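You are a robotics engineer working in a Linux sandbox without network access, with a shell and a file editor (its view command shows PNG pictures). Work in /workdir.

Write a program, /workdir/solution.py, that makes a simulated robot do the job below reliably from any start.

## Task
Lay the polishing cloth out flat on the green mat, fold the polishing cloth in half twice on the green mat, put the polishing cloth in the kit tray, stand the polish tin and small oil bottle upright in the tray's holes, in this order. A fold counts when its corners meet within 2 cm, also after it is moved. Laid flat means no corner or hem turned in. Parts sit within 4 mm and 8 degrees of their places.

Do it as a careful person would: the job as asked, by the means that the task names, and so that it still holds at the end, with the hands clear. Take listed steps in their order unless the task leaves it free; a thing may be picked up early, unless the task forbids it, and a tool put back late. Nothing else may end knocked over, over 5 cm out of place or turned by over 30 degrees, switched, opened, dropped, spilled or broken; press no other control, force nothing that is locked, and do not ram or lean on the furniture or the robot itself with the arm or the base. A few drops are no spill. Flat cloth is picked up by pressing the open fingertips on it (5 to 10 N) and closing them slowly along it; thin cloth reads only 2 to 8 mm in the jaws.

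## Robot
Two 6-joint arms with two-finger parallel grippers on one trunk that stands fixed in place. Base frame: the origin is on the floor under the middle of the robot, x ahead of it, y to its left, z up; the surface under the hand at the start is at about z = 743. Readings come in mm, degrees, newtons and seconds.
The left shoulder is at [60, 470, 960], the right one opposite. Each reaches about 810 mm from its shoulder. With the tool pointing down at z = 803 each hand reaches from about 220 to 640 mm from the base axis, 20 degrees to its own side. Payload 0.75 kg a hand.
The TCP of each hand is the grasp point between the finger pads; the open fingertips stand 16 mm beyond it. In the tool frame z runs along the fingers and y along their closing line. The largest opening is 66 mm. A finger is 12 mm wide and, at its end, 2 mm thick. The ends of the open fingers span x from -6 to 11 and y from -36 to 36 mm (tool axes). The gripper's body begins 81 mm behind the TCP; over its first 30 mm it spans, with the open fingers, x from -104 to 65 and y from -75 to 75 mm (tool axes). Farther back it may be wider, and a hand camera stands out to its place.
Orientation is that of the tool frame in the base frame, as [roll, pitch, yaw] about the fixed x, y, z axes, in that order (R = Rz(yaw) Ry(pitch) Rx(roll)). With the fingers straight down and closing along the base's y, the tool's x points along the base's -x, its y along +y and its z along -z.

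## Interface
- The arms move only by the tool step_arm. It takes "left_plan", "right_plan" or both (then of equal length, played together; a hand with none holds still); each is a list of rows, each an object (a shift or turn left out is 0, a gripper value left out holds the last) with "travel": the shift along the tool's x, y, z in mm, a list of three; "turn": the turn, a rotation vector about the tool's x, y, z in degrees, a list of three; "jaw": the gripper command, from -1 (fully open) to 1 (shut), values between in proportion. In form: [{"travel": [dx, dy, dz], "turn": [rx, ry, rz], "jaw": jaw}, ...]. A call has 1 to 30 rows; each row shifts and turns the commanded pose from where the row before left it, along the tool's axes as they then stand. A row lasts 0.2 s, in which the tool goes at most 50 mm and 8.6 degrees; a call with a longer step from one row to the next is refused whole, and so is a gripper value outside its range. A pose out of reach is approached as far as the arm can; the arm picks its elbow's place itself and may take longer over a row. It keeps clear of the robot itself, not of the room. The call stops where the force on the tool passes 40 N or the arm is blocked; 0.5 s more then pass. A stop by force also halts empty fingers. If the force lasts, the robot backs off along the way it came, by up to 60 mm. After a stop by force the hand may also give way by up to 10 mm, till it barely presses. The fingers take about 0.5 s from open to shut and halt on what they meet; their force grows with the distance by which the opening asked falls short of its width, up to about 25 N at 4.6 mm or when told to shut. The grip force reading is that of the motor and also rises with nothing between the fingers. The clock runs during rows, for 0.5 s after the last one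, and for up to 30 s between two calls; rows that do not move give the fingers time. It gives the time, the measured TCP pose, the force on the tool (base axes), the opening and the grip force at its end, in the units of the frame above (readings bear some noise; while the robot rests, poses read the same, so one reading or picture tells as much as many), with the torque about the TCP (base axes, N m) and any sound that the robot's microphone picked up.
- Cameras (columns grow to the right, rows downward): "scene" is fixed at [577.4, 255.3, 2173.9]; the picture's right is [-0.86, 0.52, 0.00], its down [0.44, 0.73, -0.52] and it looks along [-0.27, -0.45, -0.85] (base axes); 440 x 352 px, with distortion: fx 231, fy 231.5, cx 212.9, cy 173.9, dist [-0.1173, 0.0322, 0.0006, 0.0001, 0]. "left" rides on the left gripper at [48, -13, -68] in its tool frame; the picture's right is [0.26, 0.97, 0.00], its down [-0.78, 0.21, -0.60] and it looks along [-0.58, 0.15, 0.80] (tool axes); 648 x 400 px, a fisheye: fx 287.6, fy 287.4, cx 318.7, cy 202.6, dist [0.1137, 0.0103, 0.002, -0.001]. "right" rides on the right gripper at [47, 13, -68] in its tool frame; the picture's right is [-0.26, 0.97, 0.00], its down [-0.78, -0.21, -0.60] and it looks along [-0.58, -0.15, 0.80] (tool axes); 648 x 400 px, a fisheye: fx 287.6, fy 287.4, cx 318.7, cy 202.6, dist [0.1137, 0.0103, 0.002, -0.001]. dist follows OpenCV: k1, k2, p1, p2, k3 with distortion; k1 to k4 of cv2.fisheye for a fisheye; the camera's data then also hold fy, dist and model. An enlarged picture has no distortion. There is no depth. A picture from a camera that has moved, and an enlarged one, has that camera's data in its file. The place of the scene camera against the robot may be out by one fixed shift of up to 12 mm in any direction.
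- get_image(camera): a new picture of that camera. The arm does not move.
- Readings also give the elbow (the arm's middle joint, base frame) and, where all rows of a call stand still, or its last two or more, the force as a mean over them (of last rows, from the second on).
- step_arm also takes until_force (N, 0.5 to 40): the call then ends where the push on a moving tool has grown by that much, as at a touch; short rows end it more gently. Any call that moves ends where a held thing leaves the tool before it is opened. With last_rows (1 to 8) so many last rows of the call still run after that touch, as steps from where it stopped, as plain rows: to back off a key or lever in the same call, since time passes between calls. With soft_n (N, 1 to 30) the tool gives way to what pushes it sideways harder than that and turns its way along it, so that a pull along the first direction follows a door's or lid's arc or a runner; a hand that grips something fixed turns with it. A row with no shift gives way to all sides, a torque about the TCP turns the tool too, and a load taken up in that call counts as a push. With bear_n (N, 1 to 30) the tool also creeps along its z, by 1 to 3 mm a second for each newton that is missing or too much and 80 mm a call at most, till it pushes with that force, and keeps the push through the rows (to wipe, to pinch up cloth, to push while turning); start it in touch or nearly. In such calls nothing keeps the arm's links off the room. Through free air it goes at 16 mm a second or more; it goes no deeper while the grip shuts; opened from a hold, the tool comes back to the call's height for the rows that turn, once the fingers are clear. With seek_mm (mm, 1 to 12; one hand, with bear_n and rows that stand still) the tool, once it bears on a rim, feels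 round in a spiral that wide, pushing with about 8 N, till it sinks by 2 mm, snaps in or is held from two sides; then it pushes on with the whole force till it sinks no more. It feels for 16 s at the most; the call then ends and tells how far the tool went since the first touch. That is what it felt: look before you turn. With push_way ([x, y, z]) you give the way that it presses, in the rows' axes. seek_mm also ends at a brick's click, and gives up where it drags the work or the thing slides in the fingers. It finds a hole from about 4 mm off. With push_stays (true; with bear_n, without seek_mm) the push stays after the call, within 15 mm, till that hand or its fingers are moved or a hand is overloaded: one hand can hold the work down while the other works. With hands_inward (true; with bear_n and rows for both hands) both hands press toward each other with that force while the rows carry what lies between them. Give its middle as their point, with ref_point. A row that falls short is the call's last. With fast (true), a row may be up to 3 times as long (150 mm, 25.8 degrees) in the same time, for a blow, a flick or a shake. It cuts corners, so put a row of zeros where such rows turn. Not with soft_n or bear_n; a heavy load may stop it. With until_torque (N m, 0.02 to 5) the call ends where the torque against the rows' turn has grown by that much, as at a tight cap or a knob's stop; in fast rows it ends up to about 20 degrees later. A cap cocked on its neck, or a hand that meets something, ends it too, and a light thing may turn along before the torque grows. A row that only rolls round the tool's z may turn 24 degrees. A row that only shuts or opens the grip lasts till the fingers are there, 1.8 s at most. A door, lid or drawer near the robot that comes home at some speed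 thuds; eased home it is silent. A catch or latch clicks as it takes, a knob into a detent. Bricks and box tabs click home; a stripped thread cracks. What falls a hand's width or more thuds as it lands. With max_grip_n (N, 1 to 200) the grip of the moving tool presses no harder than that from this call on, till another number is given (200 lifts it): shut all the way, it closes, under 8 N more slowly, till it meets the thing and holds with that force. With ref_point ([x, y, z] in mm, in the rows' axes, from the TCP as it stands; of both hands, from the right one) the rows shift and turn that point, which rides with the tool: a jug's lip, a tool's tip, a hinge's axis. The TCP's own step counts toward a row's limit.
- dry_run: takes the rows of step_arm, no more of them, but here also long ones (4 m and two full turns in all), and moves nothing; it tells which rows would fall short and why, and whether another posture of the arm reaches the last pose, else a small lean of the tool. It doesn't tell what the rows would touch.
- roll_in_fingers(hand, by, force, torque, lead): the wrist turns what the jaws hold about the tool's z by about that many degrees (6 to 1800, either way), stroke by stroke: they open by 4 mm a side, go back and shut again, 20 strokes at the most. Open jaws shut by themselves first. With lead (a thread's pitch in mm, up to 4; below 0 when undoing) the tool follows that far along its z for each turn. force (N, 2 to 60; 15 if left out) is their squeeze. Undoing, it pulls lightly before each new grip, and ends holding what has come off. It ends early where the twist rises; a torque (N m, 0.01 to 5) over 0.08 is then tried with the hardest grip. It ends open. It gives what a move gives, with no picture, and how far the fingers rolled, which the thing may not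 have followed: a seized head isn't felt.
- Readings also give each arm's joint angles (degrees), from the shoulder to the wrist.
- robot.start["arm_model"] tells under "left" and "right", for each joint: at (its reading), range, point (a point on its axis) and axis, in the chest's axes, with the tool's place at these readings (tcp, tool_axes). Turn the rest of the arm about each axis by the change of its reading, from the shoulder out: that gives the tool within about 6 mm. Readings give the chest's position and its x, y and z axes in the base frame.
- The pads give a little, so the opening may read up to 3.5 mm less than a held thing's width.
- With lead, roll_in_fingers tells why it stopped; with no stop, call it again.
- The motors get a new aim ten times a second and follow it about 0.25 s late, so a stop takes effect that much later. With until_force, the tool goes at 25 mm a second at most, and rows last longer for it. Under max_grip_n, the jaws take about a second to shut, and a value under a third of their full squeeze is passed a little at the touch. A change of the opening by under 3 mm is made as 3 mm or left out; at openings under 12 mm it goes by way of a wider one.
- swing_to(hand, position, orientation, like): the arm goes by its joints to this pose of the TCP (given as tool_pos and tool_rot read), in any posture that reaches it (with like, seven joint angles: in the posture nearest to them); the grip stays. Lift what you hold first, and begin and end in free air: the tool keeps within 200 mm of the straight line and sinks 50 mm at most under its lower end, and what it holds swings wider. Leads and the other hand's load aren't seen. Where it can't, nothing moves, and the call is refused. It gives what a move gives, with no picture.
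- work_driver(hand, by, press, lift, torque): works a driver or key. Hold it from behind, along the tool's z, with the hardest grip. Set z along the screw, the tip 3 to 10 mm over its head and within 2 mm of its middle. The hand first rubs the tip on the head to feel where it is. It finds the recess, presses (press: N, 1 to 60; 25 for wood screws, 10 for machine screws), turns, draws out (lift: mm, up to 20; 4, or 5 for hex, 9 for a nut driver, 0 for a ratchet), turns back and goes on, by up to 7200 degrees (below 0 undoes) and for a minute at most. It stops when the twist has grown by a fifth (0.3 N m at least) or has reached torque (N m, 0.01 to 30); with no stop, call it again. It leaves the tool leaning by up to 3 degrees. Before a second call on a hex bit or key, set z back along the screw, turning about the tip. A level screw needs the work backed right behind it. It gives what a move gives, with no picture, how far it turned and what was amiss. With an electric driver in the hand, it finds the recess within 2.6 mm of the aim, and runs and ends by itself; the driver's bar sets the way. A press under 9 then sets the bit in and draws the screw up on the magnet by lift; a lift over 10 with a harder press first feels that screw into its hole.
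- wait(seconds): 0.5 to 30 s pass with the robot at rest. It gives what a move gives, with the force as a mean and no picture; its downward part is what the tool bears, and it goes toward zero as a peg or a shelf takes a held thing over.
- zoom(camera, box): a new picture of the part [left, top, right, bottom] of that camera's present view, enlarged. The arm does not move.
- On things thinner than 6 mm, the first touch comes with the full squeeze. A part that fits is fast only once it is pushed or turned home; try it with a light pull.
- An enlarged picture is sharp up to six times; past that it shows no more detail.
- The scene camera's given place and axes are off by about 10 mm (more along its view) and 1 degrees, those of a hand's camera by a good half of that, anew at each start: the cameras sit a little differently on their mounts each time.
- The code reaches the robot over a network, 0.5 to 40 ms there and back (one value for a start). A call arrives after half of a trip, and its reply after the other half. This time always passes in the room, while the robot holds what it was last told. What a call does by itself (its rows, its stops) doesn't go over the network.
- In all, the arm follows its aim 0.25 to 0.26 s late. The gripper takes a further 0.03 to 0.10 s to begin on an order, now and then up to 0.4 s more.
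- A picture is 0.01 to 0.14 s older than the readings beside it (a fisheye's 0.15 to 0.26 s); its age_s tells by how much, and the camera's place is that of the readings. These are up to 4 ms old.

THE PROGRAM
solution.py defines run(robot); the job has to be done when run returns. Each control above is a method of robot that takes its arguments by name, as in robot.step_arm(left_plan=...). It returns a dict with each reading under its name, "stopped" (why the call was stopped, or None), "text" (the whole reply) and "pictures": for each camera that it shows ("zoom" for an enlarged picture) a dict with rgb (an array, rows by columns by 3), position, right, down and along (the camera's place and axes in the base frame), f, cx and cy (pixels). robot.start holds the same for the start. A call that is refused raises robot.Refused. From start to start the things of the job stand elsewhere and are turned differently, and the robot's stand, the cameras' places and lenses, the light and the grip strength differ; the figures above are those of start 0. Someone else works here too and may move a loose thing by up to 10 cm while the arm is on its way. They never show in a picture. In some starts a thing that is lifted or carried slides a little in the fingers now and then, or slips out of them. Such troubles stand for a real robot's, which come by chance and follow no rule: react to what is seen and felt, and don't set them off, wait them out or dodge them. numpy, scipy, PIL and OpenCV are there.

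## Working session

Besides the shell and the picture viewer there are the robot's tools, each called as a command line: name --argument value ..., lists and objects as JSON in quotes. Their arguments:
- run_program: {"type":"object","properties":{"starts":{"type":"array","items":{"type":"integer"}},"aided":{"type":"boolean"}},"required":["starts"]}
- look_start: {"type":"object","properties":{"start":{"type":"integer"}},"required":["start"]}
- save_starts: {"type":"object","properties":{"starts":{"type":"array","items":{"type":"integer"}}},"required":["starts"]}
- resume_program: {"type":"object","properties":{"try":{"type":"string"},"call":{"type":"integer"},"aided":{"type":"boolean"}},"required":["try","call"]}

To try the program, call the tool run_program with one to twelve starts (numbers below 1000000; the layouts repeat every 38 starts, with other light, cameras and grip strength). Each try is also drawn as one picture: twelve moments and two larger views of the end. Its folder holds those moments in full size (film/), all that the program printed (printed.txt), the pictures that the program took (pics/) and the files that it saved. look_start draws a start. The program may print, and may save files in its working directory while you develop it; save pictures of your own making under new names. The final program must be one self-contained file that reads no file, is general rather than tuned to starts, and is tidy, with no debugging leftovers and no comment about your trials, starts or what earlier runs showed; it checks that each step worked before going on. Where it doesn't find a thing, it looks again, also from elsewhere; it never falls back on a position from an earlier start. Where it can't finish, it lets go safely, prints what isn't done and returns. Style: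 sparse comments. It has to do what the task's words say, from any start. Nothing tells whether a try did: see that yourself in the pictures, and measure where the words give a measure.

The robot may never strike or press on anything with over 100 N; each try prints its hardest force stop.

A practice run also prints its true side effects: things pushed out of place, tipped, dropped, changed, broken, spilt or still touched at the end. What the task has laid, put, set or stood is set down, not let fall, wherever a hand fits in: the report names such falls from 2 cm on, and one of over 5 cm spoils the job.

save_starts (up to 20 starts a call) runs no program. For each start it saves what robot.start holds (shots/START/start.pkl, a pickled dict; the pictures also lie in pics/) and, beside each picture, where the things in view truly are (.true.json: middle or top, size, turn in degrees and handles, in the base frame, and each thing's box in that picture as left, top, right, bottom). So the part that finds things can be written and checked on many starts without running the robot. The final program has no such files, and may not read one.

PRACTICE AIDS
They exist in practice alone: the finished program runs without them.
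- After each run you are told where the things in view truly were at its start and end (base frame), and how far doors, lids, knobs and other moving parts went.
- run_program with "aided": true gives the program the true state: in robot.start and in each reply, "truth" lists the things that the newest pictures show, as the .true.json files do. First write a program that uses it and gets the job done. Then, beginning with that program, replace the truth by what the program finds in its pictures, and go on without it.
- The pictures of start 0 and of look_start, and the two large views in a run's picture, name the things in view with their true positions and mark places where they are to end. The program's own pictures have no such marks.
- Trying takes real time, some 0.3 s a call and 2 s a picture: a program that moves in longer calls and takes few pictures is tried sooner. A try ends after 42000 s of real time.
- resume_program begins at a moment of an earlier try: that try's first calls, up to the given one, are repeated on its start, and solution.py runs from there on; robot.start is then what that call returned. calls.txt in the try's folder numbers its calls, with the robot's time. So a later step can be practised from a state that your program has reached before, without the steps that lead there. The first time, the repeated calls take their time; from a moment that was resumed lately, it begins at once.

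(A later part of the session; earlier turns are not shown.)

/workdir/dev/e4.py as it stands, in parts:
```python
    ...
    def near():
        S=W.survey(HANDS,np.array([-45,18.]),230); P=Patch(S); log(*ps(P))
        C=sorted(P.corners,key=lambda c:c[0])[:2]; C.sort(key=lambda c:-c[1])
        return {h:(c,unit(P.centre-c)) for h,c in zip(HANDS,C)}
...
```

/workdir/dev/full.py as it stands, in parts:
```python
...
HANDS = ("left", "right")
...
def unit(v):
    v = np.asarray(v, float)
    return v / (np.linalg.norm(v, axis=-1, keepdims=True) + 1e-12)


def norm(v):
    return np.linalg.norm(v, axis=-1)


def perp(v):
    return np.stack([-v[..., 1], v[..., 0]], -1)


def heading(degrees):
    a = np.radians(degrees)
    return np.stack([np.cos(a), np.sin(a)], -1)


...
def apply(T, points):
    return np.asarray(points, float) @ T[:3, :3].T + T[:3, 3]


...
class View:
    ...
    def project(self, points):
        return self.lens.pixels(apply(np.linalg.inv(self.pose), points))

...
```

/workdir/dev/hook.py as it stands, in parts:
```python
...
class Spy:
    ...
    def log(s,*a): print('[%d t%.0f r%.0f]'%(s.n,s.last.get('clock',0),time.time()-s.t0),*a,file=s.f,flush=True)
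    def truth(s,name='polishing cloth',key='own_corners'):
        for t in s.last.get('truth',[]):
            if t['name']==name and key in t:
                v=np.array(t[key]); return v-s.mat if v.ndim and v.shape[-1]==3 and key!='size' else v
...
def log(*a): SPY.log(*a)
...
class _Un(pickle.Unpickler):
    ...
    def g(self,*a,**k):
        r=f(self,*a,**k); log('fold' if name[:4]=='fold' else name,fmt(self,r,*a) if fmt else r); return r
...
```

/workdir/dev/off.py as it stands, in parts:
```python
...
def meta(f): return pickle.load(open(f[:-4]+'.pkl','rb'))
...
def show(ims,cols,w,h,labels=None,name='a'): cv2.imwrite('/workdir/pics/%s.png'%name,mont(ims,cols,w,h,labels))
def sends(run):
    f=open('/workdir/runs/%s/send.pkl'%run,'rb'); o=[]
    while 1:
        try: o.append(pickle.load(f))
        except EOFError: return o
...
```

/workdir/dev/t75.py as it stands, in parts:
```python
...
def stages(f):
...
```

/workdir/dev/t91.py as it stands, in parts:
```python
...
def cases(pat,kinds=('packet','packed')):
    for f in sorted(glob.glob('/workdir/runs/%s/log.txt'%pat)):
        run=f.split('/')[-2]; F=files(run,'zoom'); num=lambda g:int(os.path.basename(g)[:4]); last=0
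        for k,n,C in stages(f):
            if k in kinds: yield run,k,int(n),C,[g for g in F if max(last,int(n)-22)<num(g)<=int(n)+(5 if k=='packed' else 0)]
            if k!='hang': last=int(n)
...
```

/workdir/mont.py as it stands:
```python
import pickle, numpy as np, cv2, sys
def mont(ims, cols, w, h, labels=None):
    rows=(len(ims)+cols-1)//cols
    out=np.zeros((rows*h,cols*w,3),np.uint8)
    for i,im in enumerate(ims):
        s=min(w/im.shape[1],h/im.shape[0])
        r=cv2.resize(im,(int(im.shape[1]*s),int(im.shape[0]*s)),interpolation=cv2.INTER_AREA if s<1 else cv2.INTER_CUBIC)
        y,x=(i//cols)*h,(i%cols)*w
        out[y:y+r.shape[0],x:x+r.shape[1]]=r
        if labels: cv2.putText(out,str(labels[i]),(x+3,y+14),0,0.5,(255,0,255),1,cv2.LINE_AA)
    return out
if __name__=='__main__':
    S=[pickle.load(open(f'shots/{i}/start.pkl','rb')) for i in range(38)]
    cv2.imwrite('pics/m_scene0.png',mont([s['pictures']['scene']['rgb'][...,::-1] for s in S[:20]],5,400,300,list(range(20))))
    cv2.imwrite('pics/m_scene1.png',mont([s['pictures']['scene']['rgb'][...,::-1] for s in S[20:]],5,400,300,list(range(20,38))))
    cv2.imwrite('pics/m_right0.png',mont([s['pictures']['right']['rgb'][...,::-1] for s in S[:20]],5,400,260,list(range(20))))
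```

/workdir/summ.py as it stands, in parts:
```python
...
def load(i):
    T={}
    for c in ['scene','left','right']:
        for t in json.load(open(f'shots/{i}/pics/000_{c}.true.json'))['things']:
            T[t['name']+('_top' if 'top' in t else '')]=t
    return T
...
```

run_program --starts '[25,37,13,3,9,32,17,22,26,5]' --aided true

```text
start 25: the program ran to its end; ended at 445 s after 334 calls; force stops 0; side effects: none; picture: runs/107_start25/film.png
truly, at the start (base frame, mm): polishing cloth middle [459.0, 85.0, 756.0], its own corners [[372.0, 138.0, 744.0], [453.0, 63.0, 744.0], [587.0, 59.0, 749.0], [372.0, 69.0, 744.0]], 25% lying open; green mat top [493.0, 81.0, 743.0], turned -90.0 degrees; kit tray top [414.0, -304.0, 745.0], turned -90.0 degrees; polish tin middle [329.0, 388.0, 754.0], turned 165.0 degrees; small oil bottle middle [512.0, 371.0, 777.0], turned 117.0 degrees
truly, at the end (base frame, mm): polishing cloth middle [427.0, 48.0, 746.0], its own corners [[351.0, 209.0, 744.0], [336.0, 199.0, 755.0], [348.0, -117.0, 746.0], [356.0, -112.0, 744.0]], 50% lying open; green mat top [493.0, 81.0, 743.0], turned -90.0 degrees; kit tray top [414.0, -304.0, 745.0], turned -90.0 degrees; polish tin middle [329.0, 388.0, 754.0], turned 165.0 degrees; small oil bottle middle [512.0, 371.0, 777.0], turned 117.0 degrees; kit tray middle [453.0, -304.0, 755.0], turned -90.0 degrees; teal dowel middle [402.0, -649.0, 783.0], turned -90.0 degrees; teal dowel middle [440.0, -649.0, 783.0], turned -90.0 degrees; teal dowel middle [478.0, -649.0, 783.0], turned -90.0 degrees; teal dowel middle [516.0, -649.0, 783.0], turned -90.0 degrees; dowel holder middle [478.0, -649.0, 751.0], turned -90.0 degrees; teal dowel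 middle [554.0, -649.0, 783.0], turned -90.0 degrees

start 37: the program ran to its end; ended at 492 s after 381 calls; force stops 0; side effects: none; picture: runs/107_start37/film.png
truly, at the start (base frame, mm): polishing cloth middle [438.0, -98.0, 761.0], its own corners [[413.0, -5.0, 744.0], [465.0, -107.0, 744.0], [529.0, -173.0, 744.0], [341.0, -104.0, 744.0]], 25% lying open; green mat top [443.0, -19.0, 743.0], turned -90.0 degrees; kit tray top [364.0, -404.0, 745.0], turned -90.0 degrees; polish tin middle [418.0, 273.0, 754.0], turned -32.0 degrees; small oil bottle middle [529.0, 269.0, 777.0], turned 78.0 degrees; kit tray middle [403.0, -404.0, 755.0], turned -90.0 degrees
truly, at the end (base frame, mm): polishing cloth middle [433.0, -41.0, 745.0], its own corners [[359.0, 125.0, 750.0], [348.0, -199.0, 750.0], [351.0, -204.0, 746.0], [356.0, 122.0, 747.0]], 51% lying open; green mat top [443.0, -19.0, 743.0], turned -90.0 degrees; kit tray top [364.0, -404.0, 745.0], turned -90.0 degrees; polish tin middle [418.0, 273.0, 754.0], turned -32.0 degrees; small oil bottle middle [529.0, 269.0, 777.0], turned 78.0 degrees; kit tray middle [403.0, -404.0, 755.0], turned -90.0 degrees; four-slot shelf middle [433.0, 680.0, 746.0], turned -90.0 degrees; teal dowel middle [352.0, -749.0, 783.0], turned -90.0 degrees; teal dowel middle [390.0, -749.0, 783.0], turned -90.0 degrees; three-slot shelf middle [523.0, 680.0, 746.0], turned -90.0 degrees; teal dowel middle [428.0, -749.0, 783.0], turned -90.0 degrees; teal dowel middle [466.0, -749.0, 783.0], turned -90.0 degrees

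start 13: the program ran to its end; ended at 393 s after 317 calls; force stops 0; side effects: none; picture: runs/107_start13/film.png
truly, at the start (base frame, mm): polishing cloth middle [407.0, -146.0, 760.0], its own corners [[326.0, -82.0, 744.0], [421.0, -142.0, 744.0], [540.0, -179.0, 744.0], [332.0, -149.0, 744.0]], 22% lying open; green mat top [393.0, -69.0, 743.0], turned -90.0 degrees; kit tray top [314.0, -454.0, 745.0], turned -90.0 degrees; polish tin middle [275.0, 218.0, 754.0], turned -99.0 degrees; small oil bottle middle [470.0, 242.0, 777.0], turned -6.0 degrees; kit tray middle [353.0, -454.0, 755.0], turned -90.0 degrees; teak offcut middle [768.0, -429.0, 751.0], turned -102.0 degrees
truly, at the end (base frame, mm): polishing cloth middle [437.0, -65.0, 745.0], its own corners [[352.0, 93.0, 749.0], [360.0, -229.0, 746.0], [356.0, -226.0, 745.0], [361.0, 103.0, 745.0]], 52% lying open; green mat top [393.0, -69.0, 743.0], turned -90.0 degrees; kit tray top [314.0, -454.0, 745.0], turned -90.0 degrees; polish tin middle [275.0, 218.0, 754.0], turned -99.0 degrees; small oil bottle middle [470.0, 242.0, 777.0], turned -6.0 degrees; kit tray middle [353.0, -454.0, 755.0], turned -90.0 degrees; four-slot shelf middle [383.0, 630.0, 746.0], turned -90.0 degrees; sample fob middle [554.0, 570.0, 760.0], turned -90.0 degrees; three-slot shelf middle [473.0, 630.0, 746.0], turned -90.0 degrees; yellow sample disc middle [602.0, 581.0, 773.0], turned -90.0 degrees; sample fob middle [554.0, 617.0, 760.0], turned -90.0 degrees; red sample disc middle [602.0, 639.0, 773.0], turned -90.0 degrees; sample holder middle [578.0, 640.0, 748.0], turned -90.0 degrees

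start 3: the program ran to its end; ended at 421 s after 272 calls; force stops 0; side effects: none; picture: runs/107_start3/film.png
truly, at the start (base frame, mm): polishing cloth middle [380.0, 110.0, 761.0], its own corners [[317.0, 189.0, 744.0], [388.0, 115.0, 744.0], [488.0, 10.0, 744.0], [319.0, 130.0, 748.0]], 21% lying open; green mat top [443.0, 131.0, 743.0], turned -90.0 degrees; kit tray top [364.0, -254.0, 745.0], turned -90.0 degrees; polish tin middle [497.0, 422.0, 754.0], turned 90.0 degrees; small oil bottle middle [262.0, 423.0, 777.0], turned -114.0 degrees; kit tray middle [403.0, -254.0, 755.0], turned -90.0 degrees
truly, at the end (base frame, mm): polishing cloth middle [394.0, 29.0, 752.0], its own corners [[263.0, 164.0, 747.0], [498.0, 140.0, 744.0], [551.0, -3.0, 748.0], [393.0, 6.0, 757.0]], 48% lying open; green mat top [443.0, 131.0, 743.0], turned -90.0 degrees; kit tray top [364.0, -254.0, 745.0], turned -90.0 degrees; polish tin middle [497.0, 422.0, 754.0], turned 90.0 degrees; small oil bottle middle [262.0, 423.0, 777.0], turned -114.0 degrees; kit tray middle [403.0, -254.0, 755.0], turned -90.0 degrees
Trying again: the cloth slipped, or an arm was stopped
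Trying again: the fingers did not take the cloth
EXC Failure('the polishing cloth could not be laid flat')

start 9: the program ran to its end; ended at 459 s after 347 calls; force stops 0; side effects: none; picture: runs/107_start9/film.png
truly, at the start (base frame, mm): polishing cloth middle [453.0, 56.0, 759.0], its own corners [[372.0, 121.0, 744.0], [456.0, 43.0, 744.0], [599.0, 23.0, 753.0], [383.0, 73.0, 768.0]], 25% lying open; green mat top [443.0, 31.0, 743.0], turned -90.0 degrees; kit tray top [364.0, -354.0, 745.0], turned -90.0 degrees; polish tin middle [422.0, 354.0, 754.0], turned -35.0 degrees; small oil bottle middle [260.0, 338.0, 777.0], turned 52.0 degrees; kit tray middle [403.0, -354.0, 755.0], turned -90.0 degrees
truly, at the end (base frame, mm): polishing cloth middle [431.0, 35.0, 746.0], its own corners [[350.0, 197.0, 746.0], [351.0, -125.0, 748.0], [352.0, -130.0, 744.0], [351.0, 197.0, 744.0]], 50% lying open; green mat top [443.0, 31.0, 743.0], turned -90.0 degrees; kit tray top [364.0, -354.0, 745.0], turned -90.0 degrees; polish tin middle [422.0, 354.0, 754.0], turned -35.0 degrees; small oil bottle middle [260.0, 338.0, 777.0], turned 52.0 degrees; kit tray middle [403.0, -354.0, 755.0], turned -90.0 degrees; teal dowel middle [352.0, -699.0, 783.0], turned -90.0 degrees; teal dowel middle [390.0, -699.0, 783.0], turned -90.0 degrees; teal dowel middle [428.0, -699.0, 783.0], turned -90.0 degrees; teal dowel middle [466.0, -699.0, 783.0], turned -90.0 degrees; dowel holder middle [428.0, -699.0, 751.0], turned -90.0 degrees; teal dowel middle [504.0, -699.0, 783.0], turned -90.0 degrees; four-slot shelf middle [433.0, 730.0, 746.0], turned -90.0 degrees

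start 32: the program ran to its end; ended at 371 s after 248 calls; force stops 0; side effects: none; picture: runs/107_start32/film.png
truly, at the start (base frame, mm): polishing cloth middle [403.0, -99.0, 760.0], its own corners [[343.0, -1.0, 744.0], [404.0, -106.0, 744.0], [512.0, -203.0, 744.0], [332.0, -82.0, 746.0]], 25% lying open; green mat top [443.0, -69.0, 743.0], turned -90.0 degrees; kit tray top [364.0, -454.0, 745.0], turned -90.0 degrees; polish tin middle [337.0, 232.0, 754.0], turned 9.0 degrees; small oil bottle middle [486.0, 226.0, 777.0], turned -149.0 degrees; kit tray middle [403.0, -454.0, 755.0], turned -90.0 degrees
truly, at the end (base frame, mm): polishing cloth middle [416.0, -16.0, 745.0], its own corners [[257.0, 146.0, 744.0], [262.0, -178.0, 755.0], [586.0, -171.0, 750.0], [554.0, 148.0, 746.0]], 97% lying open; green mat top [443.0, -69.0, 743.0], turned -90.0 degrees; kit tray top [364.0, -454.0, 745.0], turned -90.0 degrees; polish tin middle [337.0, 232.0, 754.0], turned 9.0 degrees; small oil bottle middle [486.0, 226.0, 777.0], turned -149.0 degrees; kit tray middle [403.0, -454.0, 755.0], turned -90.0 degrees
Trying again: the fingers did not take the cloth

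start 17: the program ran to its end; ended at 563 s after 412 calls; force stops 0; side effects: none; picture: runs/107_start17/film.png
truly, at the start (base frame, mm): polishing cloth middle [359.0, 29.0, 757.0], its own corners [[271.0, 90.0, 744.0], [368.0, 48.0, 744.0], [486.0, -24.0, 744.0], [282.0, -4.0, 744.0]], 27% lying open; green mat top [393.0, 81.0, 743.0], turned -90.0 degrees; kit tray top [314.0, -304.0, 745.0], turned -90.0 degrees; polish tin middle [233.0, 395.0, 754.0], turned 146.0 degrees; small oil bottle middle [429.0, 389.0, 777.0], turned -173.0 degrees; kit tray middle [353.0, -304.0, 755.0], turned -90.0 degrees
truly, at the end (base frame, mm): polishing cloth middle [432.0, 50.0, 745.0], its own corners [[346.0, 209.0, 744.0], [372.0, -118.0, 746.0], [364.0, -121.0, 747.0], [332.0, 200.0, 750.0]], 51% lying open; green mat top [393.0, 81.0, 743.0], turned -90.0 degrees; kit tray top [314.0, -304.0, 745.0], turned -90.0 degrees; polish tin middle [233.0, 395.0, 754.0], turned 146.0 degrees; small oil bottle middle [429.0, 389.0, 777.0], turned -173.0 degrees; kit tray middle [353.0, -304.0, 755.0], turned -90.0 degrees; teal dowel middle [340.0, -649.0, 783.0], turned -90.0 degrees; teal dowel middle [378.0, -649.0, 783.0], turned -90.0 degrees; teal dowel middle [302.0, -649.0, 783.0], turned -90.0 degrees; teal dowel middle [416.0, -649.0, 783.0], turned -90.0 degrees; teal dowel middle [454.0, -649.0, 783.0], turned -90.0 degrees; dowel holder middle [378.0, -649.0, 751.0], turned -90.0 degrees

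start 22: the program ran to its end; ended at 734 s after 535 calls; force stops 0; side effects: none; picture: runs/107_start22/film.png
truly, at the start (base frame, mm): polishing cloth middle [381.0, -76.0, 761.0], its own corners [[345.0, 15.0, 744.0], [372.0, -71.0, 744.0], [430.0, -204.0, 744.0], [334.0, -20.0, 747.0]], 23% lying open; green mat top [393.0, -19.0, 743.0], turned -90.0 degrees; kit tray top [314.0, -404.0, 745.0], turned -90.0 degrees; polish tin middle [327.0, 305.0, 754.0], turned 53.0 degrees; small oil bottle middle [455.0, 292.0, 777.0], turned -142.0 degrees; kit tray middle [353.0, -404.0, 755.0], turned -90.0 degrees
truly, at the end (base frame, mm): polishing cloth middle [437.0, -42.0, 746.0], its own corners [[369.0, 128.0, 751.0], [337.0, -192.0, 744.0], [351.0, -202.0, 744.0], [375.0, 124.0, 748.0]], 51% lying open; green mat top [393.0, -19.0, 743.0], turned -90.0 degrees; kit tray top [314.0, -404.0, 745.0], turned -90.0 degrees; polish tin middle [327.0, 305.0, 754.0], turned 53.0 degrees; small oil bottle middle [455.0, 292.0, 777.0], turned -142.0 degrees; kit tray middle [353.0, -404.0, 755.0], turned -90.0 degrees; four-slot shelf middle [383.0, 680.0, 746.0], turned -90.0 degrees; three-slot shelf middle [473.0, 680.0, 746.0], turned -90.0 degrees; teal dowel middle [340.0, -749.0, 783.0], turned -90.0 degrees; teal dowel middle [378.0, -749.0, 783.0], turned -90.0 degrees; teal dowel middle [302.0, -749.0, 783.0], turned -90.0 degrees; teal dowel middle [416.0, -749.0, 783.0], turned -90.0 degrees; teal dowel middle [454.0, -749.0, 783.0], turned -90.0 degrees
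Trying again: the cloth slipped, or an arm was stopped

start 26: the program ran to its end; ended at 369 s after 285 calls; force stops 0; side effects: none; picture: runs/107_start26/film.png
truly, at the start (base frame, mm): polishing cloth middle [347.0, 136.0, 759.0], its own corners [[265.0, 191.0, 744.0], [342.0, 139.0, 744.0], [487.0, 90.0, 744.0], [275.0, 114.0, 744.0]], 27% lying open; green mat top [393.0, 131.0, 743.0], turned -90.0 degrees; kit tray top [314.0, -254.0, 745.0], turned -90.0 degrees; polish tin middle [280.0, 436.0, 754.0], turned 155.0 degrees; small oil bottle middle [506.0, 416.0, 777.0], turned 86.0 degrees; kit tray middle [353.0, -254.0, 755.0], turned -90.0 degrees
truly, at the end (base frame, mm): polishing cloth middle [432.0, 78.0, 745.0], its own corners [[336.0, -74.0, 749.0], [365.0, 244.0, 754.0], [373.0, 248.0, 744.0], [344.0, -79.0, 748.0]], 50% lying open; green mat top [393.0, 131.0, 743.0], turned -90.0 degrees; kit tray top [314.0, -254.0, 745.0], turned -90.0 degrees; polish tin middle [280.0, 436.0, 754.0], turned 155.0 degrees; small oil bottle middle [506.0, 416.0, 777.0], turned 86.0 degrees; kit tray middle [353.0, -254.0, 755.0], turned -90.0 degrees; teal dowel middle [340.0, -599.0, 783.0], turned -90.0 degrees; teal dowel middle [378.0, -599.0, 783.0], turned -90.0 degrees; teal dowel middle [302.0, -599.0, 783.0], turned -90.0 degrees; teal dowel middle [416.0, -599.0, 783.0], turned -90.0 degrees; teal dowel middle [454.0, -599.0, 783.0], turned -90.0 degrees; dowel holder middle [378.0, -599.0, 751.0], turned -90.0 degrees

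start 5: the program ran to its end; ended at 477 s after 370 calls; force stops 0; side effects: none; picture: runs/107_start5/film.png
truly, at the start (base frame, mm): polishing cloth middle [582.0, -43.0, 759.0], its own corners [[525.0, 72.0, 744.0], [584.0, -44.0, 744.0], [669.0, -143.0, 744.0], [479.0, -66.0, 744.0]], 30% lying open; green mat top [493.0, -19.0, 743.0], turned -90.0 degrees; kit tray top [414.0, -404.0, 745.0], turned -90.0 degrees; polish tin middle [427.0, 292.0, 754.0], turned 145.0 degrees; small oil bottle middle [528.0, 276.0, 777.0], turned 164.0 degrees; kit tray middle [453.0, -404.0, 755.0], turned -90.0 degrees
truly, at the end (base frame, mm): polishing cloth middle [423.0, -40.0, 746.0], its own corners [[340.0, 119.0, 747.0], [327.0, 113.0, 752.0], [349.0, -208.0, 750.0], [363.0, -208.0, 744.0]], 51% lying open; green mat top [493.0, -19.0, 743.0], turned -90.0 degrees; kit tray top [414.0, -404.0, 745.0], turned -90.0 degrees; polish tin middle [427.0, 292.0, 754.0], turned 145.0 degrees; small oil bottle middle [528.0, 276.0, 777.0], turned 164.0 degrees; kit tray middle [453.0, -404.0, 755.0], turned -90.0 degrees; four-slot shelf middle [483.0, 680.0, 746.0], turned -90.0 degrees; teal dowel middle [402.0, -749.0, 783.0], turned -90.0 degrees; teal dowel middle [440.0, -749.0, 783.0], turned -90.0 degrees
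```

```bash
cd /workdir/dev; sort -n /tmp/mem.txt | tail -1; cat > t97.py <<'E'
from off import *
import re,ast
def recs(f):
    out=[]
    for l in open(f):
        if ' REC ' in l:
            tag,d,N,F,H,end,b=ast.literal_eval(l.split(' REC ')[1]); n=int(l[1:].split()[0])
            if tag=='up': out.append({'d':d,'o':heading(b),'end':np.array(end)})
            out[-1][tag]=(np.array(N),np.array(F),np.array(H),n)
    return out
def fm(v): return ' '.join('%3d'%round(x) for x in v)
if __name__=='__main__':
  print('slide at mid,down,taut,back | gap hand-hem at down, taut | top corner - hand at taut')
  for f in sorted(glob.glob('/workdir/runs/%s/log.txt'%sys.argv[1])):
    for r in recs(f):
        o=r['o']; g=lambda t,i:r[t][i][:,:2]@o; s=[f.split('/')[-2][9:].rjust(2),'d%3d'%r['d']]
        tags=[t for t in('up','mid','down','taut','back','free','smooth') if t in r]
        s+=[fm(g(b,0)-g(a,0))+',' for a,b in zip(tags,tags[1:])]+['|']+[fm(g(t,0)-g(t,2))+',' for t in('down','taut') if t in r]
        if 'taut' in r: s+=['|',fm(g('taut',1)-g('taut',2))]
        if 'smooth' in r: s+=['free',fm(g('free',1)-g('free',0)),'smooth',fm(g('smooth',1)-g('smooth',0))]
        print(*s)
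E
python3 t97.py '107*'
```

```text
3078
slide at mid,down,taut,back | gap hand-hem at down, taut | top corner - hand at taut
13 d  0  -5   2,   0  10,  30  27,   2   0, |   8  18,   8  16, |   4   8
13 d  0  -9   2,   3   3,  30  32,   1  -1, |   6  14,   6  15, |   4   9
13 d  7  -8   2,   3   6,  31  31,   2  -1, |   9  18,   8  18, |   4   9
13 d  7  -7   2,   3   5,  29  32,   2   0, |   7  17,   6  16, |   4   9
13 d -7  -9   4,   0   3,  31  30,   1   0, |   4  15,   4  15, |   4   9
13 d  0  -9   4,   1   4,  29  30,   3   0, |   5  15,   3  16, |   5   9
13 d  3 -10   5,   2   4,   0   0,  -2   0, |   5  16, free   7  -5 smooth   9  -4
17 d  0   0  -3,  18  -2,  22  17,   0   2, |  27   8,  21  -6, |  -5   4
17 d  0   0  -3,  12  -1,  23  15,   0   0, |  22   8,  15  -7, |  -6   5
17 d  7   0  -3,  13  -1,  22  14,   0   0, |  23   9,  15  -7, |  -6   5
17 d  7  -2  -3,  13  -2,  23  16,  -1   0, |  21   7,  14  -7, |  -6   5
17 d -7   0  -2,   8  -1,  25  13,   0   0, |  17   7,  13  -8, |  -6   5
17 d  0   0  -3,  11  -2,  23  17,   0  -1, |  21   8,  15  -5, |  -5   6
17 d  3  -1  -5,  11  -1,   0   0,   2  -2, |  20   7, free   2   8 smooth  14   8
22 d 12  -3  -2,   1   2,  24  30,   0   1, |   7  12,   1  11, |   2   3
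22 d  6  -2  -2,   1   1,  24  29,   2   1, |   7   9,   1   8, |   2   3
22 d  0  -2  -1,   0   0,  26  29,  -1   1, |   5   8,   1   8, |   2   3
22 d -7   0  -2,   0  -1,  21  29,   2   1, |   8   7,   0   6, |   2   3
22 d  6   0  -2,   0   1,  22  30,   0   1, |   8   8,   0   8, |   2   4
22 d 12  -4  -1,   1   4,  26  28,   2   1, |   5  11,   0  10, |   2   4
22 d  3   0  -2,   0   2,   0   1,  -5   3, |   8   9, free   5  12 smooth   6  14
25 d  0  -4  -2,   7   0,  22  15,   0   0, |  17   9,   8  -8, |   3   7
25 d  0  -4  -2,   6   0,  16  10,   0   0, |  15   8,   0 -13, |   3   7
25 d  7  -3  -1,   7   0,  15   8,   0   0, |  16   9,   1 -14, |   2   7
25 d  7  -3  -1,   7   0,  18  11,   0   0, |  16   9,   3 -11, |   2   7
25 d -7  -3  -1,   2   0,  18  10,   0   0, |  11   9,  -1 -13, |   3   7
25 d  0  -2  -2,   6   0,  18  13,   0   0, |  16   9,   4 -10, |   2   7
25 d  3  -3  -3,   6   0,   0   0,   3  -2, |  14   7, free  -5   7 smooth  15   8
26 d  0   0  -4,   0   3,   4   8,   0   0, |   9   6, -17 -16, |  -5  10
26 d  0   0  -7,  -1   4,   6  13,   0   0, |   9   3, -15 -14, |  -5   9
26 d  7   1  -6,   1   3,  14  24,   0   0, |  10   5,  -5  -4, |  -5  10
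26 d  7   0  -6,   0   2,  15  22,   1   0, |  10   3,  -5  -6, |  -5  10
26 d -7   1  -6,   0   0,   5  13,   0   0, |  10   2, -15 -16, |  -5   9
26 d  0   1  -5,   0   2,  10  13,   0   0, |  11   5, -11 -13, |  -5   9
26 d  3   2  -6,   0   3,  -1   1,  -2  -3, |  12   4, free   0   7 smooth   8   8
37 d 12  -1  -2,   7   0,  26  25,   2   0, |  15  11,  10   5, |   3   3
37 d  6  -1  -1,   5   0,  25  24,   1   1, |  13  11,   9   4, |   2   3
37 d  0   0  -1,   3   0,  28  27,   1   1, |  12   9,  10   7, |   2   4
37 d -7  -2  -2,   3   0,  29  24,   1   1, |  11   9,   9   5, |   2   3
37 d  6  -2   0,   5   0,  28  27,   1   1, |  14  12,  11   7, |   3   4
37 d 12  -2  -2,   8   1,  24  22,   0   1, |  13  12,   8   3, |   2   4
37 d  3  -1  -1,   5   0,   0   0,  -5  -3, |  13  12, free  -3   1 smooth  -3   3
 5 d  0  -2  -2,  11   1,  29  31,   1   1, |  22   9,  21  10, |  -2   9
 5 d  0  -3  -2,  12   2,  30  29,   0  -1, |  22  10,  20  10, |  -1  11
 5 d  7   0  -3,   9   2,  31  29,   1   2, |  22   9,  21   8, |  -1   9
 5 d  7  -1  -3,  11   3,  28  28,   0   0, |  22   9,  19   8, |  -1  10
 5 d -7  -1  -1,   5   0,  32  27,   0  -1, |  17   7,  18   5, |   0  12
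 5 d  0  -4  -2,  11   1,  31  29,   0  -1, |  19   8,  19   8, |  -1  12
 5 d  3  -1  -3,  10   2,   0   0,   2  -1, |  20   9, free   2   4 smooth  13  14
 9 d 12  -5  -2,   0   4,   1   6,   0   0, |   9  14, -20 -12, |   7   4
 9 d  6  -7  -4,   1   3,   2   8,   0   0, |   9  10, -19 -13, |   8   3
 9 d  0  -4   0,   1   2,   7  11,   0  -1, |  10  12, -12  -6, |   8   4
 9 d -7  -5  -2,   0   0,   5  10,  -1   0, |   9   7, -17 -12, |   7   4
 9 d  6  -9  -3,   1   1,   7   9,   0   0, |   7   9, -17 -12, |   7   4
 9 d 12  -5  -1,   1   2,   6  10,   0   0, |   9  11, -14  -9, |   8   4
 9 d  3  -4   0,   1   2,  -1  -1,   1  -4, |  12  13, free   1   1 smooth   1   1
```

```bash
cd /workdir/dev && cat > t98.py <<'E'
from t97 import *
ims=[];lab=[]
for s in (17,5,25,9):
    r=recs('/workdir/runs/107_start%d/log.txt'%s)[1]
    for t,k,h in(('mid',1,'left'),('taut',1,'left'),('mid',0,'right'),('taut',0,'right')):
        v=load('/workdir/runs/107_start%d/v/%04d_%s.png'%(s,r[t][3]-k,h)); im=v.rgb[...,::-1].copy()
        for u in v.project(truth(v)): cv2.circle(im,(int(u[0]),int(u[1])),3,(255,0,255),1)
        ims.append(im[:230,150:490]); lab.append('%d %s %s'%(s,t,h))
show(ims,4,400,270,lab)
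E
python3 t98.py; grep -h -B3 -m1 "fit_end" ../runs/107_start{17,5,25,9,37,22,13,26}/log.txt | grep pinch | cut -c1-150
```

```text
[257 t400 r757] pinch (None, [2.1, 1.5], [('l', [180, 75, 2], -78, 17), ('r', [183, -186, 3], 80, 23)], 'W22')
[211 t309 r629] pinch (None, [2.0, 2.0], [('l', [108, 121, 3], -69, 29), ('r', [108, -140, 3], 79, 23)], 'W22')
[178 t278 r490] pinch (None, [1.9, 1.9], [('l', [112, 69, 3], -80, 29), ('r', [107, -194, 3], 67, 29)], 'W22')
[192 t289 r608] pinch (None, [1.6, 1.6], [('l', [128, 122, 2], -80, 17), ('r', [125, -138, 3], 78, 23)], 'W22')
[226 t328 r636] pinch (None, [1.7, 1.3], [('l', [134, 130, 3], -78, 23), ('r', [135, -130, 2], 79, 17)], 'W22')
[380 t571 r1007] pinch (None, [1.7, 1.7], [('l', [186, 139, 3], -77, 23), ('r', [195, -122, 3], 81, 23)], 'W22')
[162 t230 r416] pinch (None, [1.4, 1.7], [('l', [186, 174, 3], -80, 23), ('r', [181, -87, 2], 88, 18)], 'W22')
[126 t198 r315] pinch (None, [1.9, 1.5], [('l', [183, 71, 2], -87, 12), ('r', [193, -190, 3], 71, 29)], 'W22')
```

View /workdir/pics/a.png

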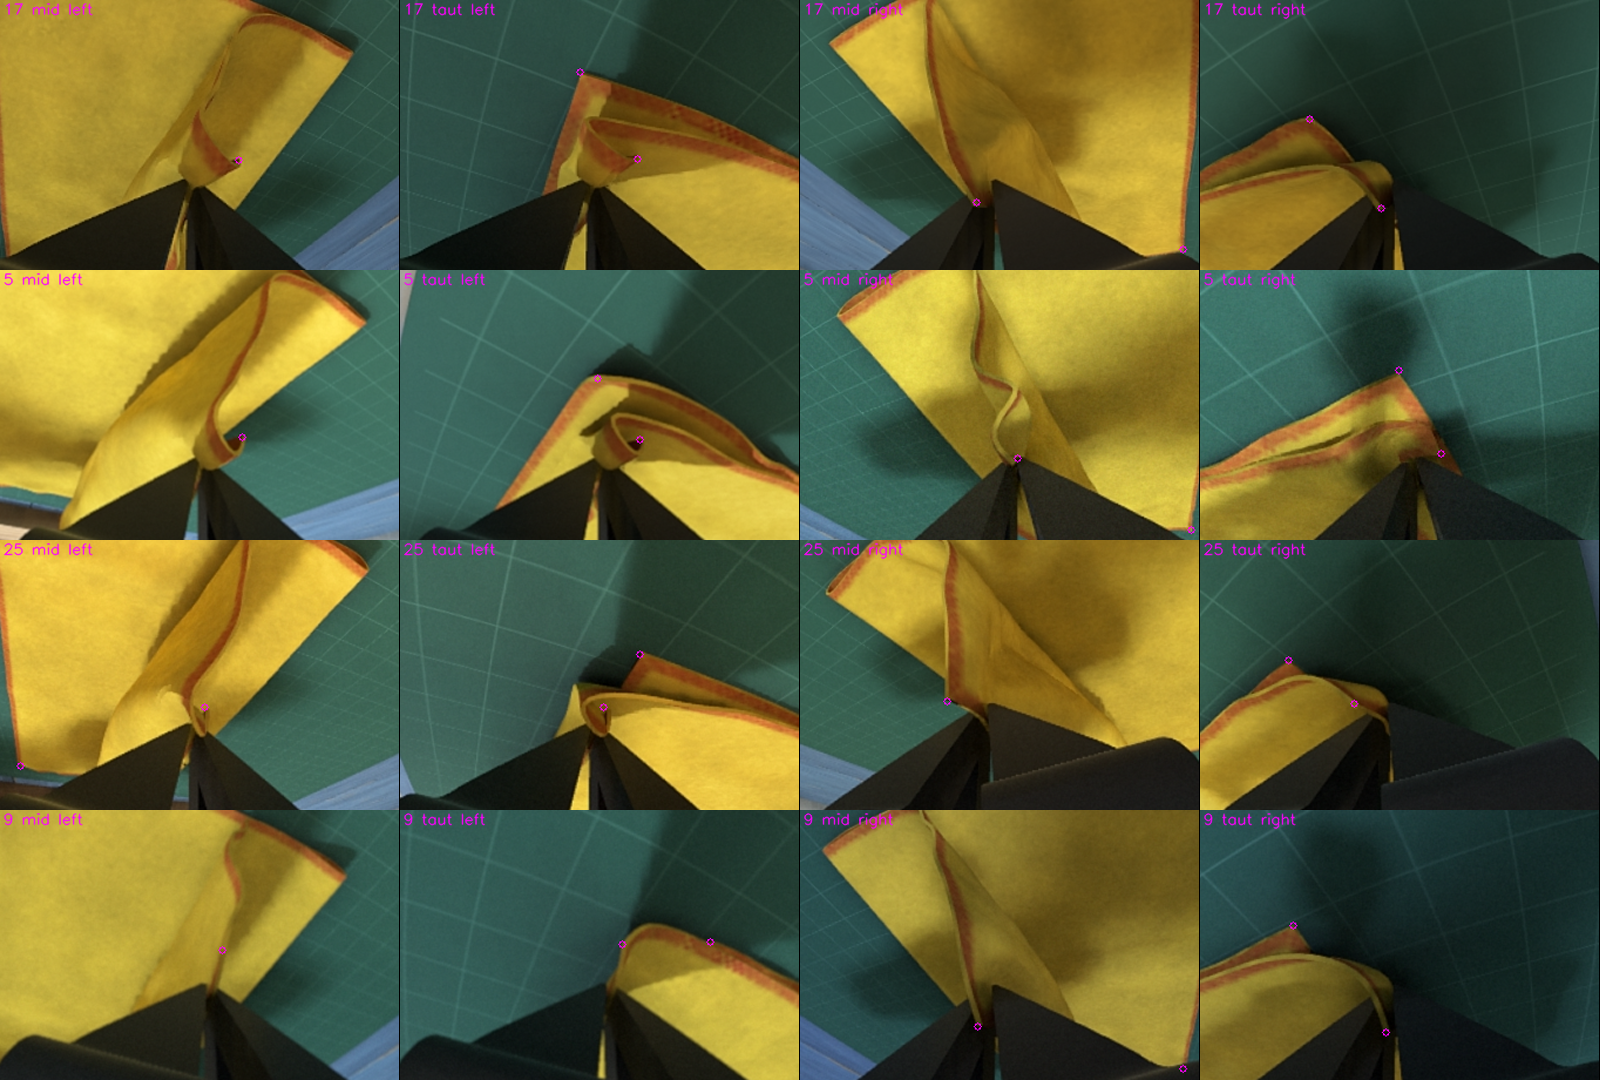

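```bash
cd /workdir/dev && cat > t99.py <<'E'
# corner pinches of fold 1: conditions and how the corner sits in the hand
from off import *
import re
rows=[]
for d in sorted(sum([glob.glob('/workdir/runs/%s*'%p) for p in sys.argv[1].split(',')],[])):
    run=d.split('/')[-1]; F=sorted(glob.glob(d+'/v/*.pkl')); M=[(int(os.path.basename(f)[:4]),meta(f),f) for f in F]; S=sends(run)
    flats=[int(l[1:].split()[0]) for l in open(d+'/log.txt') if 'CHECKPOINT flat' in l]
    for n0 in flats:
        seq=list(itertools.takewhile(lambda m:'find_edge' in m[1]['stack'],[m for m in M if m[0]>n0])); up=[m for m in M if m[0]>n0][len(seq):][:1]
        if not seq or not up or up[0][1]['arms']['left'][0][2,3]>260 or 'survey' in up[0][1]['stack']: continue
        for h in HANDS:
            E=[m for m in seq if m[1]['hand']==h]; T=truth(types.SimpleNamespace(meta=E[-1][1])); sc=[s for s in S if s['h']==h and E[-1][0]<s['n']<up[0][0] and 'scoop' in s['by']][:3]
            P=sc[0]['P']; k=np.argmin(norm(T-P[:3,3])); far=np.argsort(T[:,0])[2:]; ko=far.sum()-k
            if k not in far: continue
            al=unit((T[ko]-T[k])[:2]); inw=perp(al)*-np.sign(perp(al)[0]); U=up[0][1]['arms'][h][0]; c=apply(np.linalg.inv(U),truth(types.SimpleNamespace(meta=up[0][1]))[k]); sg=np.sign(P[:2,1]@inw)
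            rows.append((run[:4]+run[9:]+'/%d'%n0,h[0],k,len(E),T[k,2],*[(s['P'][:2,3]-T[k,:2])@inw for s in sc[::2]],(P[:2,3]-T[k,:2])@al,P[2,3],np.degrees(np.arcsin(P[2,1]*sg)),np.degrees(np.arcsin(P[:2,1]@al*sg)),np.degrees(np.arccos(-P[2,2])),c[0],c[1]*sg,-c[2],up[0][1]['arms'][h][1]*10,E[-1][2]))
pickle.dump(rows,open('/tmp/pinches.pkl','wb'))
if len(sys.argv)>2:
  print('k tries z0 | depth0 depth1 ear z roll skew tilt | corner out inward up gap')
  for r in rows: print(r[0],r[1],' '.join('%3.0f'%x for x in r[2:-1]))
E
python3 t99.py 107 v; python3 t99.py 095,106,107; python3 - <<'E'
import pickle,numpy as np
np.set_printoptions(precision=1,suppress=True,linewidth=200)
R=pickle.load(open('/tmp/pinches.pkl','rb')); A=np.array([r[2:-1] for r in R],float); h=np.array([r[1] for r in R])
print('k tries z0 depth0 depth1 ear z roll skew tilt out inward up gap')
for e in (0,1):
 for hh in 'lr':
  for p in (0,1):
    m=(h==hh)&(A[:,0]%2==p)&((A[:,5]>36)==e); print(e,hh,p,m.sum(),A[m].mean(0),A[m].std(0)[[3,10,11,12]])
E
```

```text
k tries z0 | depth0 depth1 ear z roll skew tilt | corner out inward up gap
107_13/150 l   0   1   2   1   2  33   5   1  10  24  11   0  14  14
107_13/150 r   1   1   1   2   9  31   3   1  -0  18  21   9  14  17
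107_17/247 l   3   1   4  -0   7  28   4   1  10  18  17  -9   3  21
107_17/247 r   2   1  13  -3   7  28   4   2  10  25  14   2  20  15
107_22/370 l   0   1   4   2  10  31   2   2  10  24   2   1  18  17
107_22/370 r   1   1   5  -1   8  31   4   1  10  24  13   1  21  17
107_25/157 l   1   2   2  -1   7  24   6   4  14  34  17  -0   5  19
107_25/157 r   2   1   3  -1   7  34   6   2  21  30  21  -1  21  19
107_26/116 l   1   1   3   1   8  31   2   2  -0  12  23  -4   8  19
107_26/116 r   0   1   1  -2   7  33   5   1  21  30  12   1  20  15
107_37/205 l   0   2   3  -0   9  29   4   4  13  24   3  -0  15  17
107_37/205 r   1   1   1   2   9  30   1   2  10  18  13   0  15  13
107_5/179 l   1   1   1  -5   6  30   5   1  20  30  19  -9   5  20
107_5/179 r   2   3   1   1  12  32   5   2  13  28  14   6  11  20
107_9/171 l   0   2   4  -2   7  28   4   4  14  18  25   1  13  16
107_9/171 r   1   1   6   1   7  33   5   2  10  24  12   0  22  16
k tries z0 depth0 depth1 ear z roll skew tilt out inward up gap
0 l 0 22 [ 0.5  1.6  3.3  0.9  7.2 29.1  3.4  2.6  9.2 20.3 15.9 -0.3 12.6 16.6] [2.8 8.7 3.1 2.7]
0 l 1 31 [ 2.   1.4  4.4 -0.3  7.1 29.2  3.8  1.9  8.7 21.6 19.7 -3.2  7.9 17.5] [3.  4.1 5.3 5.6]
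0 r 0 29 [ 1.2  1.3  3.1 -0.1  6.5 32.5  4.4  1.9 12.6 24.7 19.7 -1.8 14.3 17.6] [2.4 7.1 4.3 5.9]
0 r 1 22 [ 1.6  1.2  3.4  0.2  5.7 31.9  3.9  1.6 10.4 22.8 18.7 -1.8 11.3 16.5] [2.1 4.8 6.4 8.3]
1 l 0 9 [ 0.2  1.2  1.2  0.8  6.4 43.7  4.   1.6  8.2 21.6 24.  -2.  17.1 17.3] [ 2.6  9.3 10.2  6.8]
1 l 1 7 [  1.9   1.    2.4  -1.    6.2  44.3   4.7   1.3   9.8  27.7  30.1 -14.3  10.4  16.4] [2.3 6.4 5.7 5.5]
1 r 0 9 [ 1.6  1.2  3.7 -1.1  6.  45.9  4.8  2.1 12.9 26.2 34.  -5.8 20.4 16.6] [2.3 6.8 7.9 4.6]
1 r 1 9 [ 1.7  1.   3.2 -1.7  4.8 43.   4.1  1.5 13.1 25.4 24.6 -9.1 16.  16.2] [ 3.2  5.8 11.2  8.5]
```

```bash
cd /workdir/dev && cat > t100.py <<'E'
from t75 import *
R=pickle.load(open('/tmp/pinches.pkl','rb')); X=[]
for r in R:
    run,n=r[0].split('/'); S=[s for s in stages('/workdir/runs/%sstart%s/log.txt'%(run[:4],run[4:])) if int(s[1])>=int(n) and s[0] in('flat','strip')]
    if len(S)<2 or S[1][0]!='strip': continue
    C0,C=S[0][2],S[1][2]; k=r[2]; near=np.argsort(C0[:,0])[:2]; j=near[np.argmin(abs(C0[near,1]-C0[k,1]))]; jo=near.sum()-j; u=unit((C[j]-C[jo])[:2]); o=perp(u)*-np.sign(perp(u)[0]); d=C[k]-C[j]
    X.append((int(run[:3]),r[1]=='l',k%2,*r[3:-1],d[:2]@o,d[:2]@u,d[2],abs(norm(C0[0]-C0[2])-norm(C0[1]-C0[3]))))
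X=np.array(X,float); N='run left odd tries z0 depth0 depth1 ear z roll skew tilt out inward up gap ON OUT Z shear'.split()
for run in (95,106):
    A=X[(X[:,0]==run)]; print(run,len(A),'     ',*['%6s'%n for n in N[1:]])
    for t in('up','gap','ON','OUT','Z'): print('%6s'%t,'%5.1f'%A[:,N.index(t)].mean(),*['%6.2f'%np.corrcoef(A[:,N.index(t)],A[:,i])[0,1] for i in range(1,len(N))])
A=X[X[:,0]==95]
for lo,hi in((-99,5),(5,9),(9,13),(13,17),(17,99)): B=A[(A[:,14]>=lo)&(A[:,14]<hi)]; print(lo,len(B),'ON',B[:,16].round().astype(int),'Z',B[:,18].round().astype(int),'gap %.1f'%B[:,15].mean())
E
python3 t100.py
```

```text
95 60         left    odd  tries     z0 depth0 depth1    ear      z   roll   skew   tilt    out inward     up    gap     ON    OUT      Z  shear
    up  11.6  -0.13  -0.29   0.27   0.30   0.08   0.14   0.11  -0.02   0.13  -0.19  -0.08  -0.19   0.61   1.00   0.10   0.18   0.39  -0.65   0.10
   gap  16.9  -0.16  -0.10   0.10   0.06  -0.01   0.03   0.11   0.19  -0.23   0.13   0.19  -0.05  -0.19   0.10   1.00   0.04   0.02   0.06  -0.16
    ON   0.7   0.08  -0.41   0.11   0.02   0.24   0.08  -0.09  -0.26   0.28  -0.26  -0.20  -0.10   0.03   0.18   0.04   1.00   0.15  -0.22   0.10
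   OUT  -3.5  -0.19  -0.60   0.11  -0.15  -0.03  -0.02   0.29   0.08   0.02   0.15   0.07   0.07   0.12   0.39   0.02   0.15   1.00  -0.36   0.19
     Z   6.0   0.04   0.47  -0.11  -0.39   0.06  -0.08   0.18   0.29  -0.17   0.29   0.33   0.09  -0.65  -0.65   0.06  -0.22  -0.36   1.00  -0.05
106 58         left    odd  tries     z0 depth0 depth1    ear      z   roll   skew   tilt    out inward     up    gap     ON    OUT      Z  shear
    up  13.5  -0.33  -0.33  -0.20   0.22  -0.17  -0.29   0.46   0.20  -0.04   0.18   0.10   0.19   0.37   1.00  -0.11  -0.04   0.21  -0.66   0.12
   gap  17.0   0.16  -0.04   0.27  -0.24   0.17   0.31  -0.24   0.05   0.09   0.20   0.07  -0.14   0.04  -0.11   1.00   0.16  -0.14   0.21   0.10
    ON  11.3   0.05  -0.02  -0.05   0.01  -0.12  -0.09  -0.18   0.17   0.01   0.12   0.03  -0.33   0.06  -0.04   0.16   1.00  -0.21  -0.15  -0.03
   OUT  -4.7  -0.37  -0.58   0.13   0.03   0.28   0.06   0.17  -0.29   0.05  -0.17  -0.33   0.34   0.04   0.21  -0.14  -0.21   1.00  -0.38  -0.05
     Z   5.7   0.32   0.47  -0.08  -0.22  -0.19  -0.01  -0.05   0.11  -0.22   0.06   0.24  -0.01  -0.47  -0.66   0.21  -0.15  -0.38   1.00  -0.17
-99 14 ON [  2  -4  -2  12 -10  12  -3  -5 -20 -14  -5  -2 -15  -6] Z [12 16 14 12 19 11 13 14 23 12 10 15 18 16] gap 16.9
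5 6 ON [ 6  7  5 -6  6  2] Z [10  7 10  6 -3  2] gap 17.8
9 14 ON [ 19  -4   4  20   1   2   7  -2   9  -4   2   2   2 -17] Z [ 7  8  2  7  1  3 -1  1  2  6  4  1  6 -7] gap 15.9
13 14 ON [-13  17 -10  10   8  10 -10  -1   5   7  17   8   3  -2] Z [-1  4  2  1  9 -1  9 11  5  3 -1  4  3  2] gap 17.1
17 12 ON [ -8   3  -5  -4  -3  13  -3  -4   3 -22  11   8] Z [ 1  2  3  5  5  4  2  0  4 -1  6  0] gap 17.5
```

```bash
cd /workdir/runs && for r in $(ls | cut -c1-3 | uniq -c | awk '$1>=3{print $2}'); do d=$(ls -d ${r}_* | head -1); echo $r $(ls -d ${r}_* | wc -l) $(grep -h -E "^\s*(EAR|HEM) = |\.EAR ?=" $d/solution.py | cut -c1-70 | tr -s ' ' | tr '\n' ' ') strips=$(cat ${r}_*/log.txt 2>/dev/null | grep -c "CHECKPOINT strip"); done; cd ../dev; cat > t101.py <<'E'
# held corners in the world frame, and pictures of curled strip corners
from t91 import *
ims=[];lab=[]
for run,k,n,C,G in cases('106*',('strip',)):
    for g in [g for g in G if 'looks' in meta(g)['stack'] or 'inspect' in meta(g)['stack']][::2]:
        v=load(g); j=np.argmax(C[:,2]-99*(norm(v.project(C)-v.lens.size/2)>300))
        if 13<C[j,2]<22 and run not in [l[0] for l in lab][-1:]:
            u=v.project(C[j]).astype(int); im=np.pad(v.rgb[...,::-1],((200,200),(200,200),(0,0))); ims.append(im[u[1]+60:u[1]+360,u[0]:u[0]+400]); lab.append((run,'%s/%d k%d z%d'%(run[9:],n,j,C[j,2])))
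show(ims,5,300,225,[l[1] for l in lab])
E
python3 t101.py
```

```text
005 4 strips=0
006 3 strips=0
007 6 strips=0
008 12 strips=0
009 9 strips=0
013 10 strips=0
024 12 strips=0
025 4 strips=0
026 3 strips=0
027 10 strips=0
029 8 strips=0
030 8 strips=0
035 8 strips=16
038 6 EAR = 14.0 strips=9
039 8 EAR = 7.0 strips=9
040 8 EAR = 28.0 strips=11
053 8 EAR = 28.0 strips=0
068 12 EAR = 28.0 strips=10
071 12 EAR = 28.0 strips=11
072 8 EAR = 28.0 strips=7
073 12 EAR = 28.0 strips=10
086 12 EAR = 28.0 strips=27
095 12 HEM = Bite(2.5, 20.0, 0.0, 7.0) EAR = 28.0 strips=30
106 12 HEM = Bite(2.5, 20.0, 0.0, 7.0) EAR = 28.0 W.EAR=28; P=W.spread(bite); checkpoint(rig,'flat',P=P); bite=H W.PITCH=[10,35][(r+cycle)%2]; W.EAR=[28,42][(r+cycle)//2%2]; l W.EAR=28; iron(W,P,h,[heading(65*m),heading(0)]); P=W.survey() strips=50
107 10 HEM = Bite(2.5, 20.0, 0.0, 7.0) EAR = 28.0 strips=0
```

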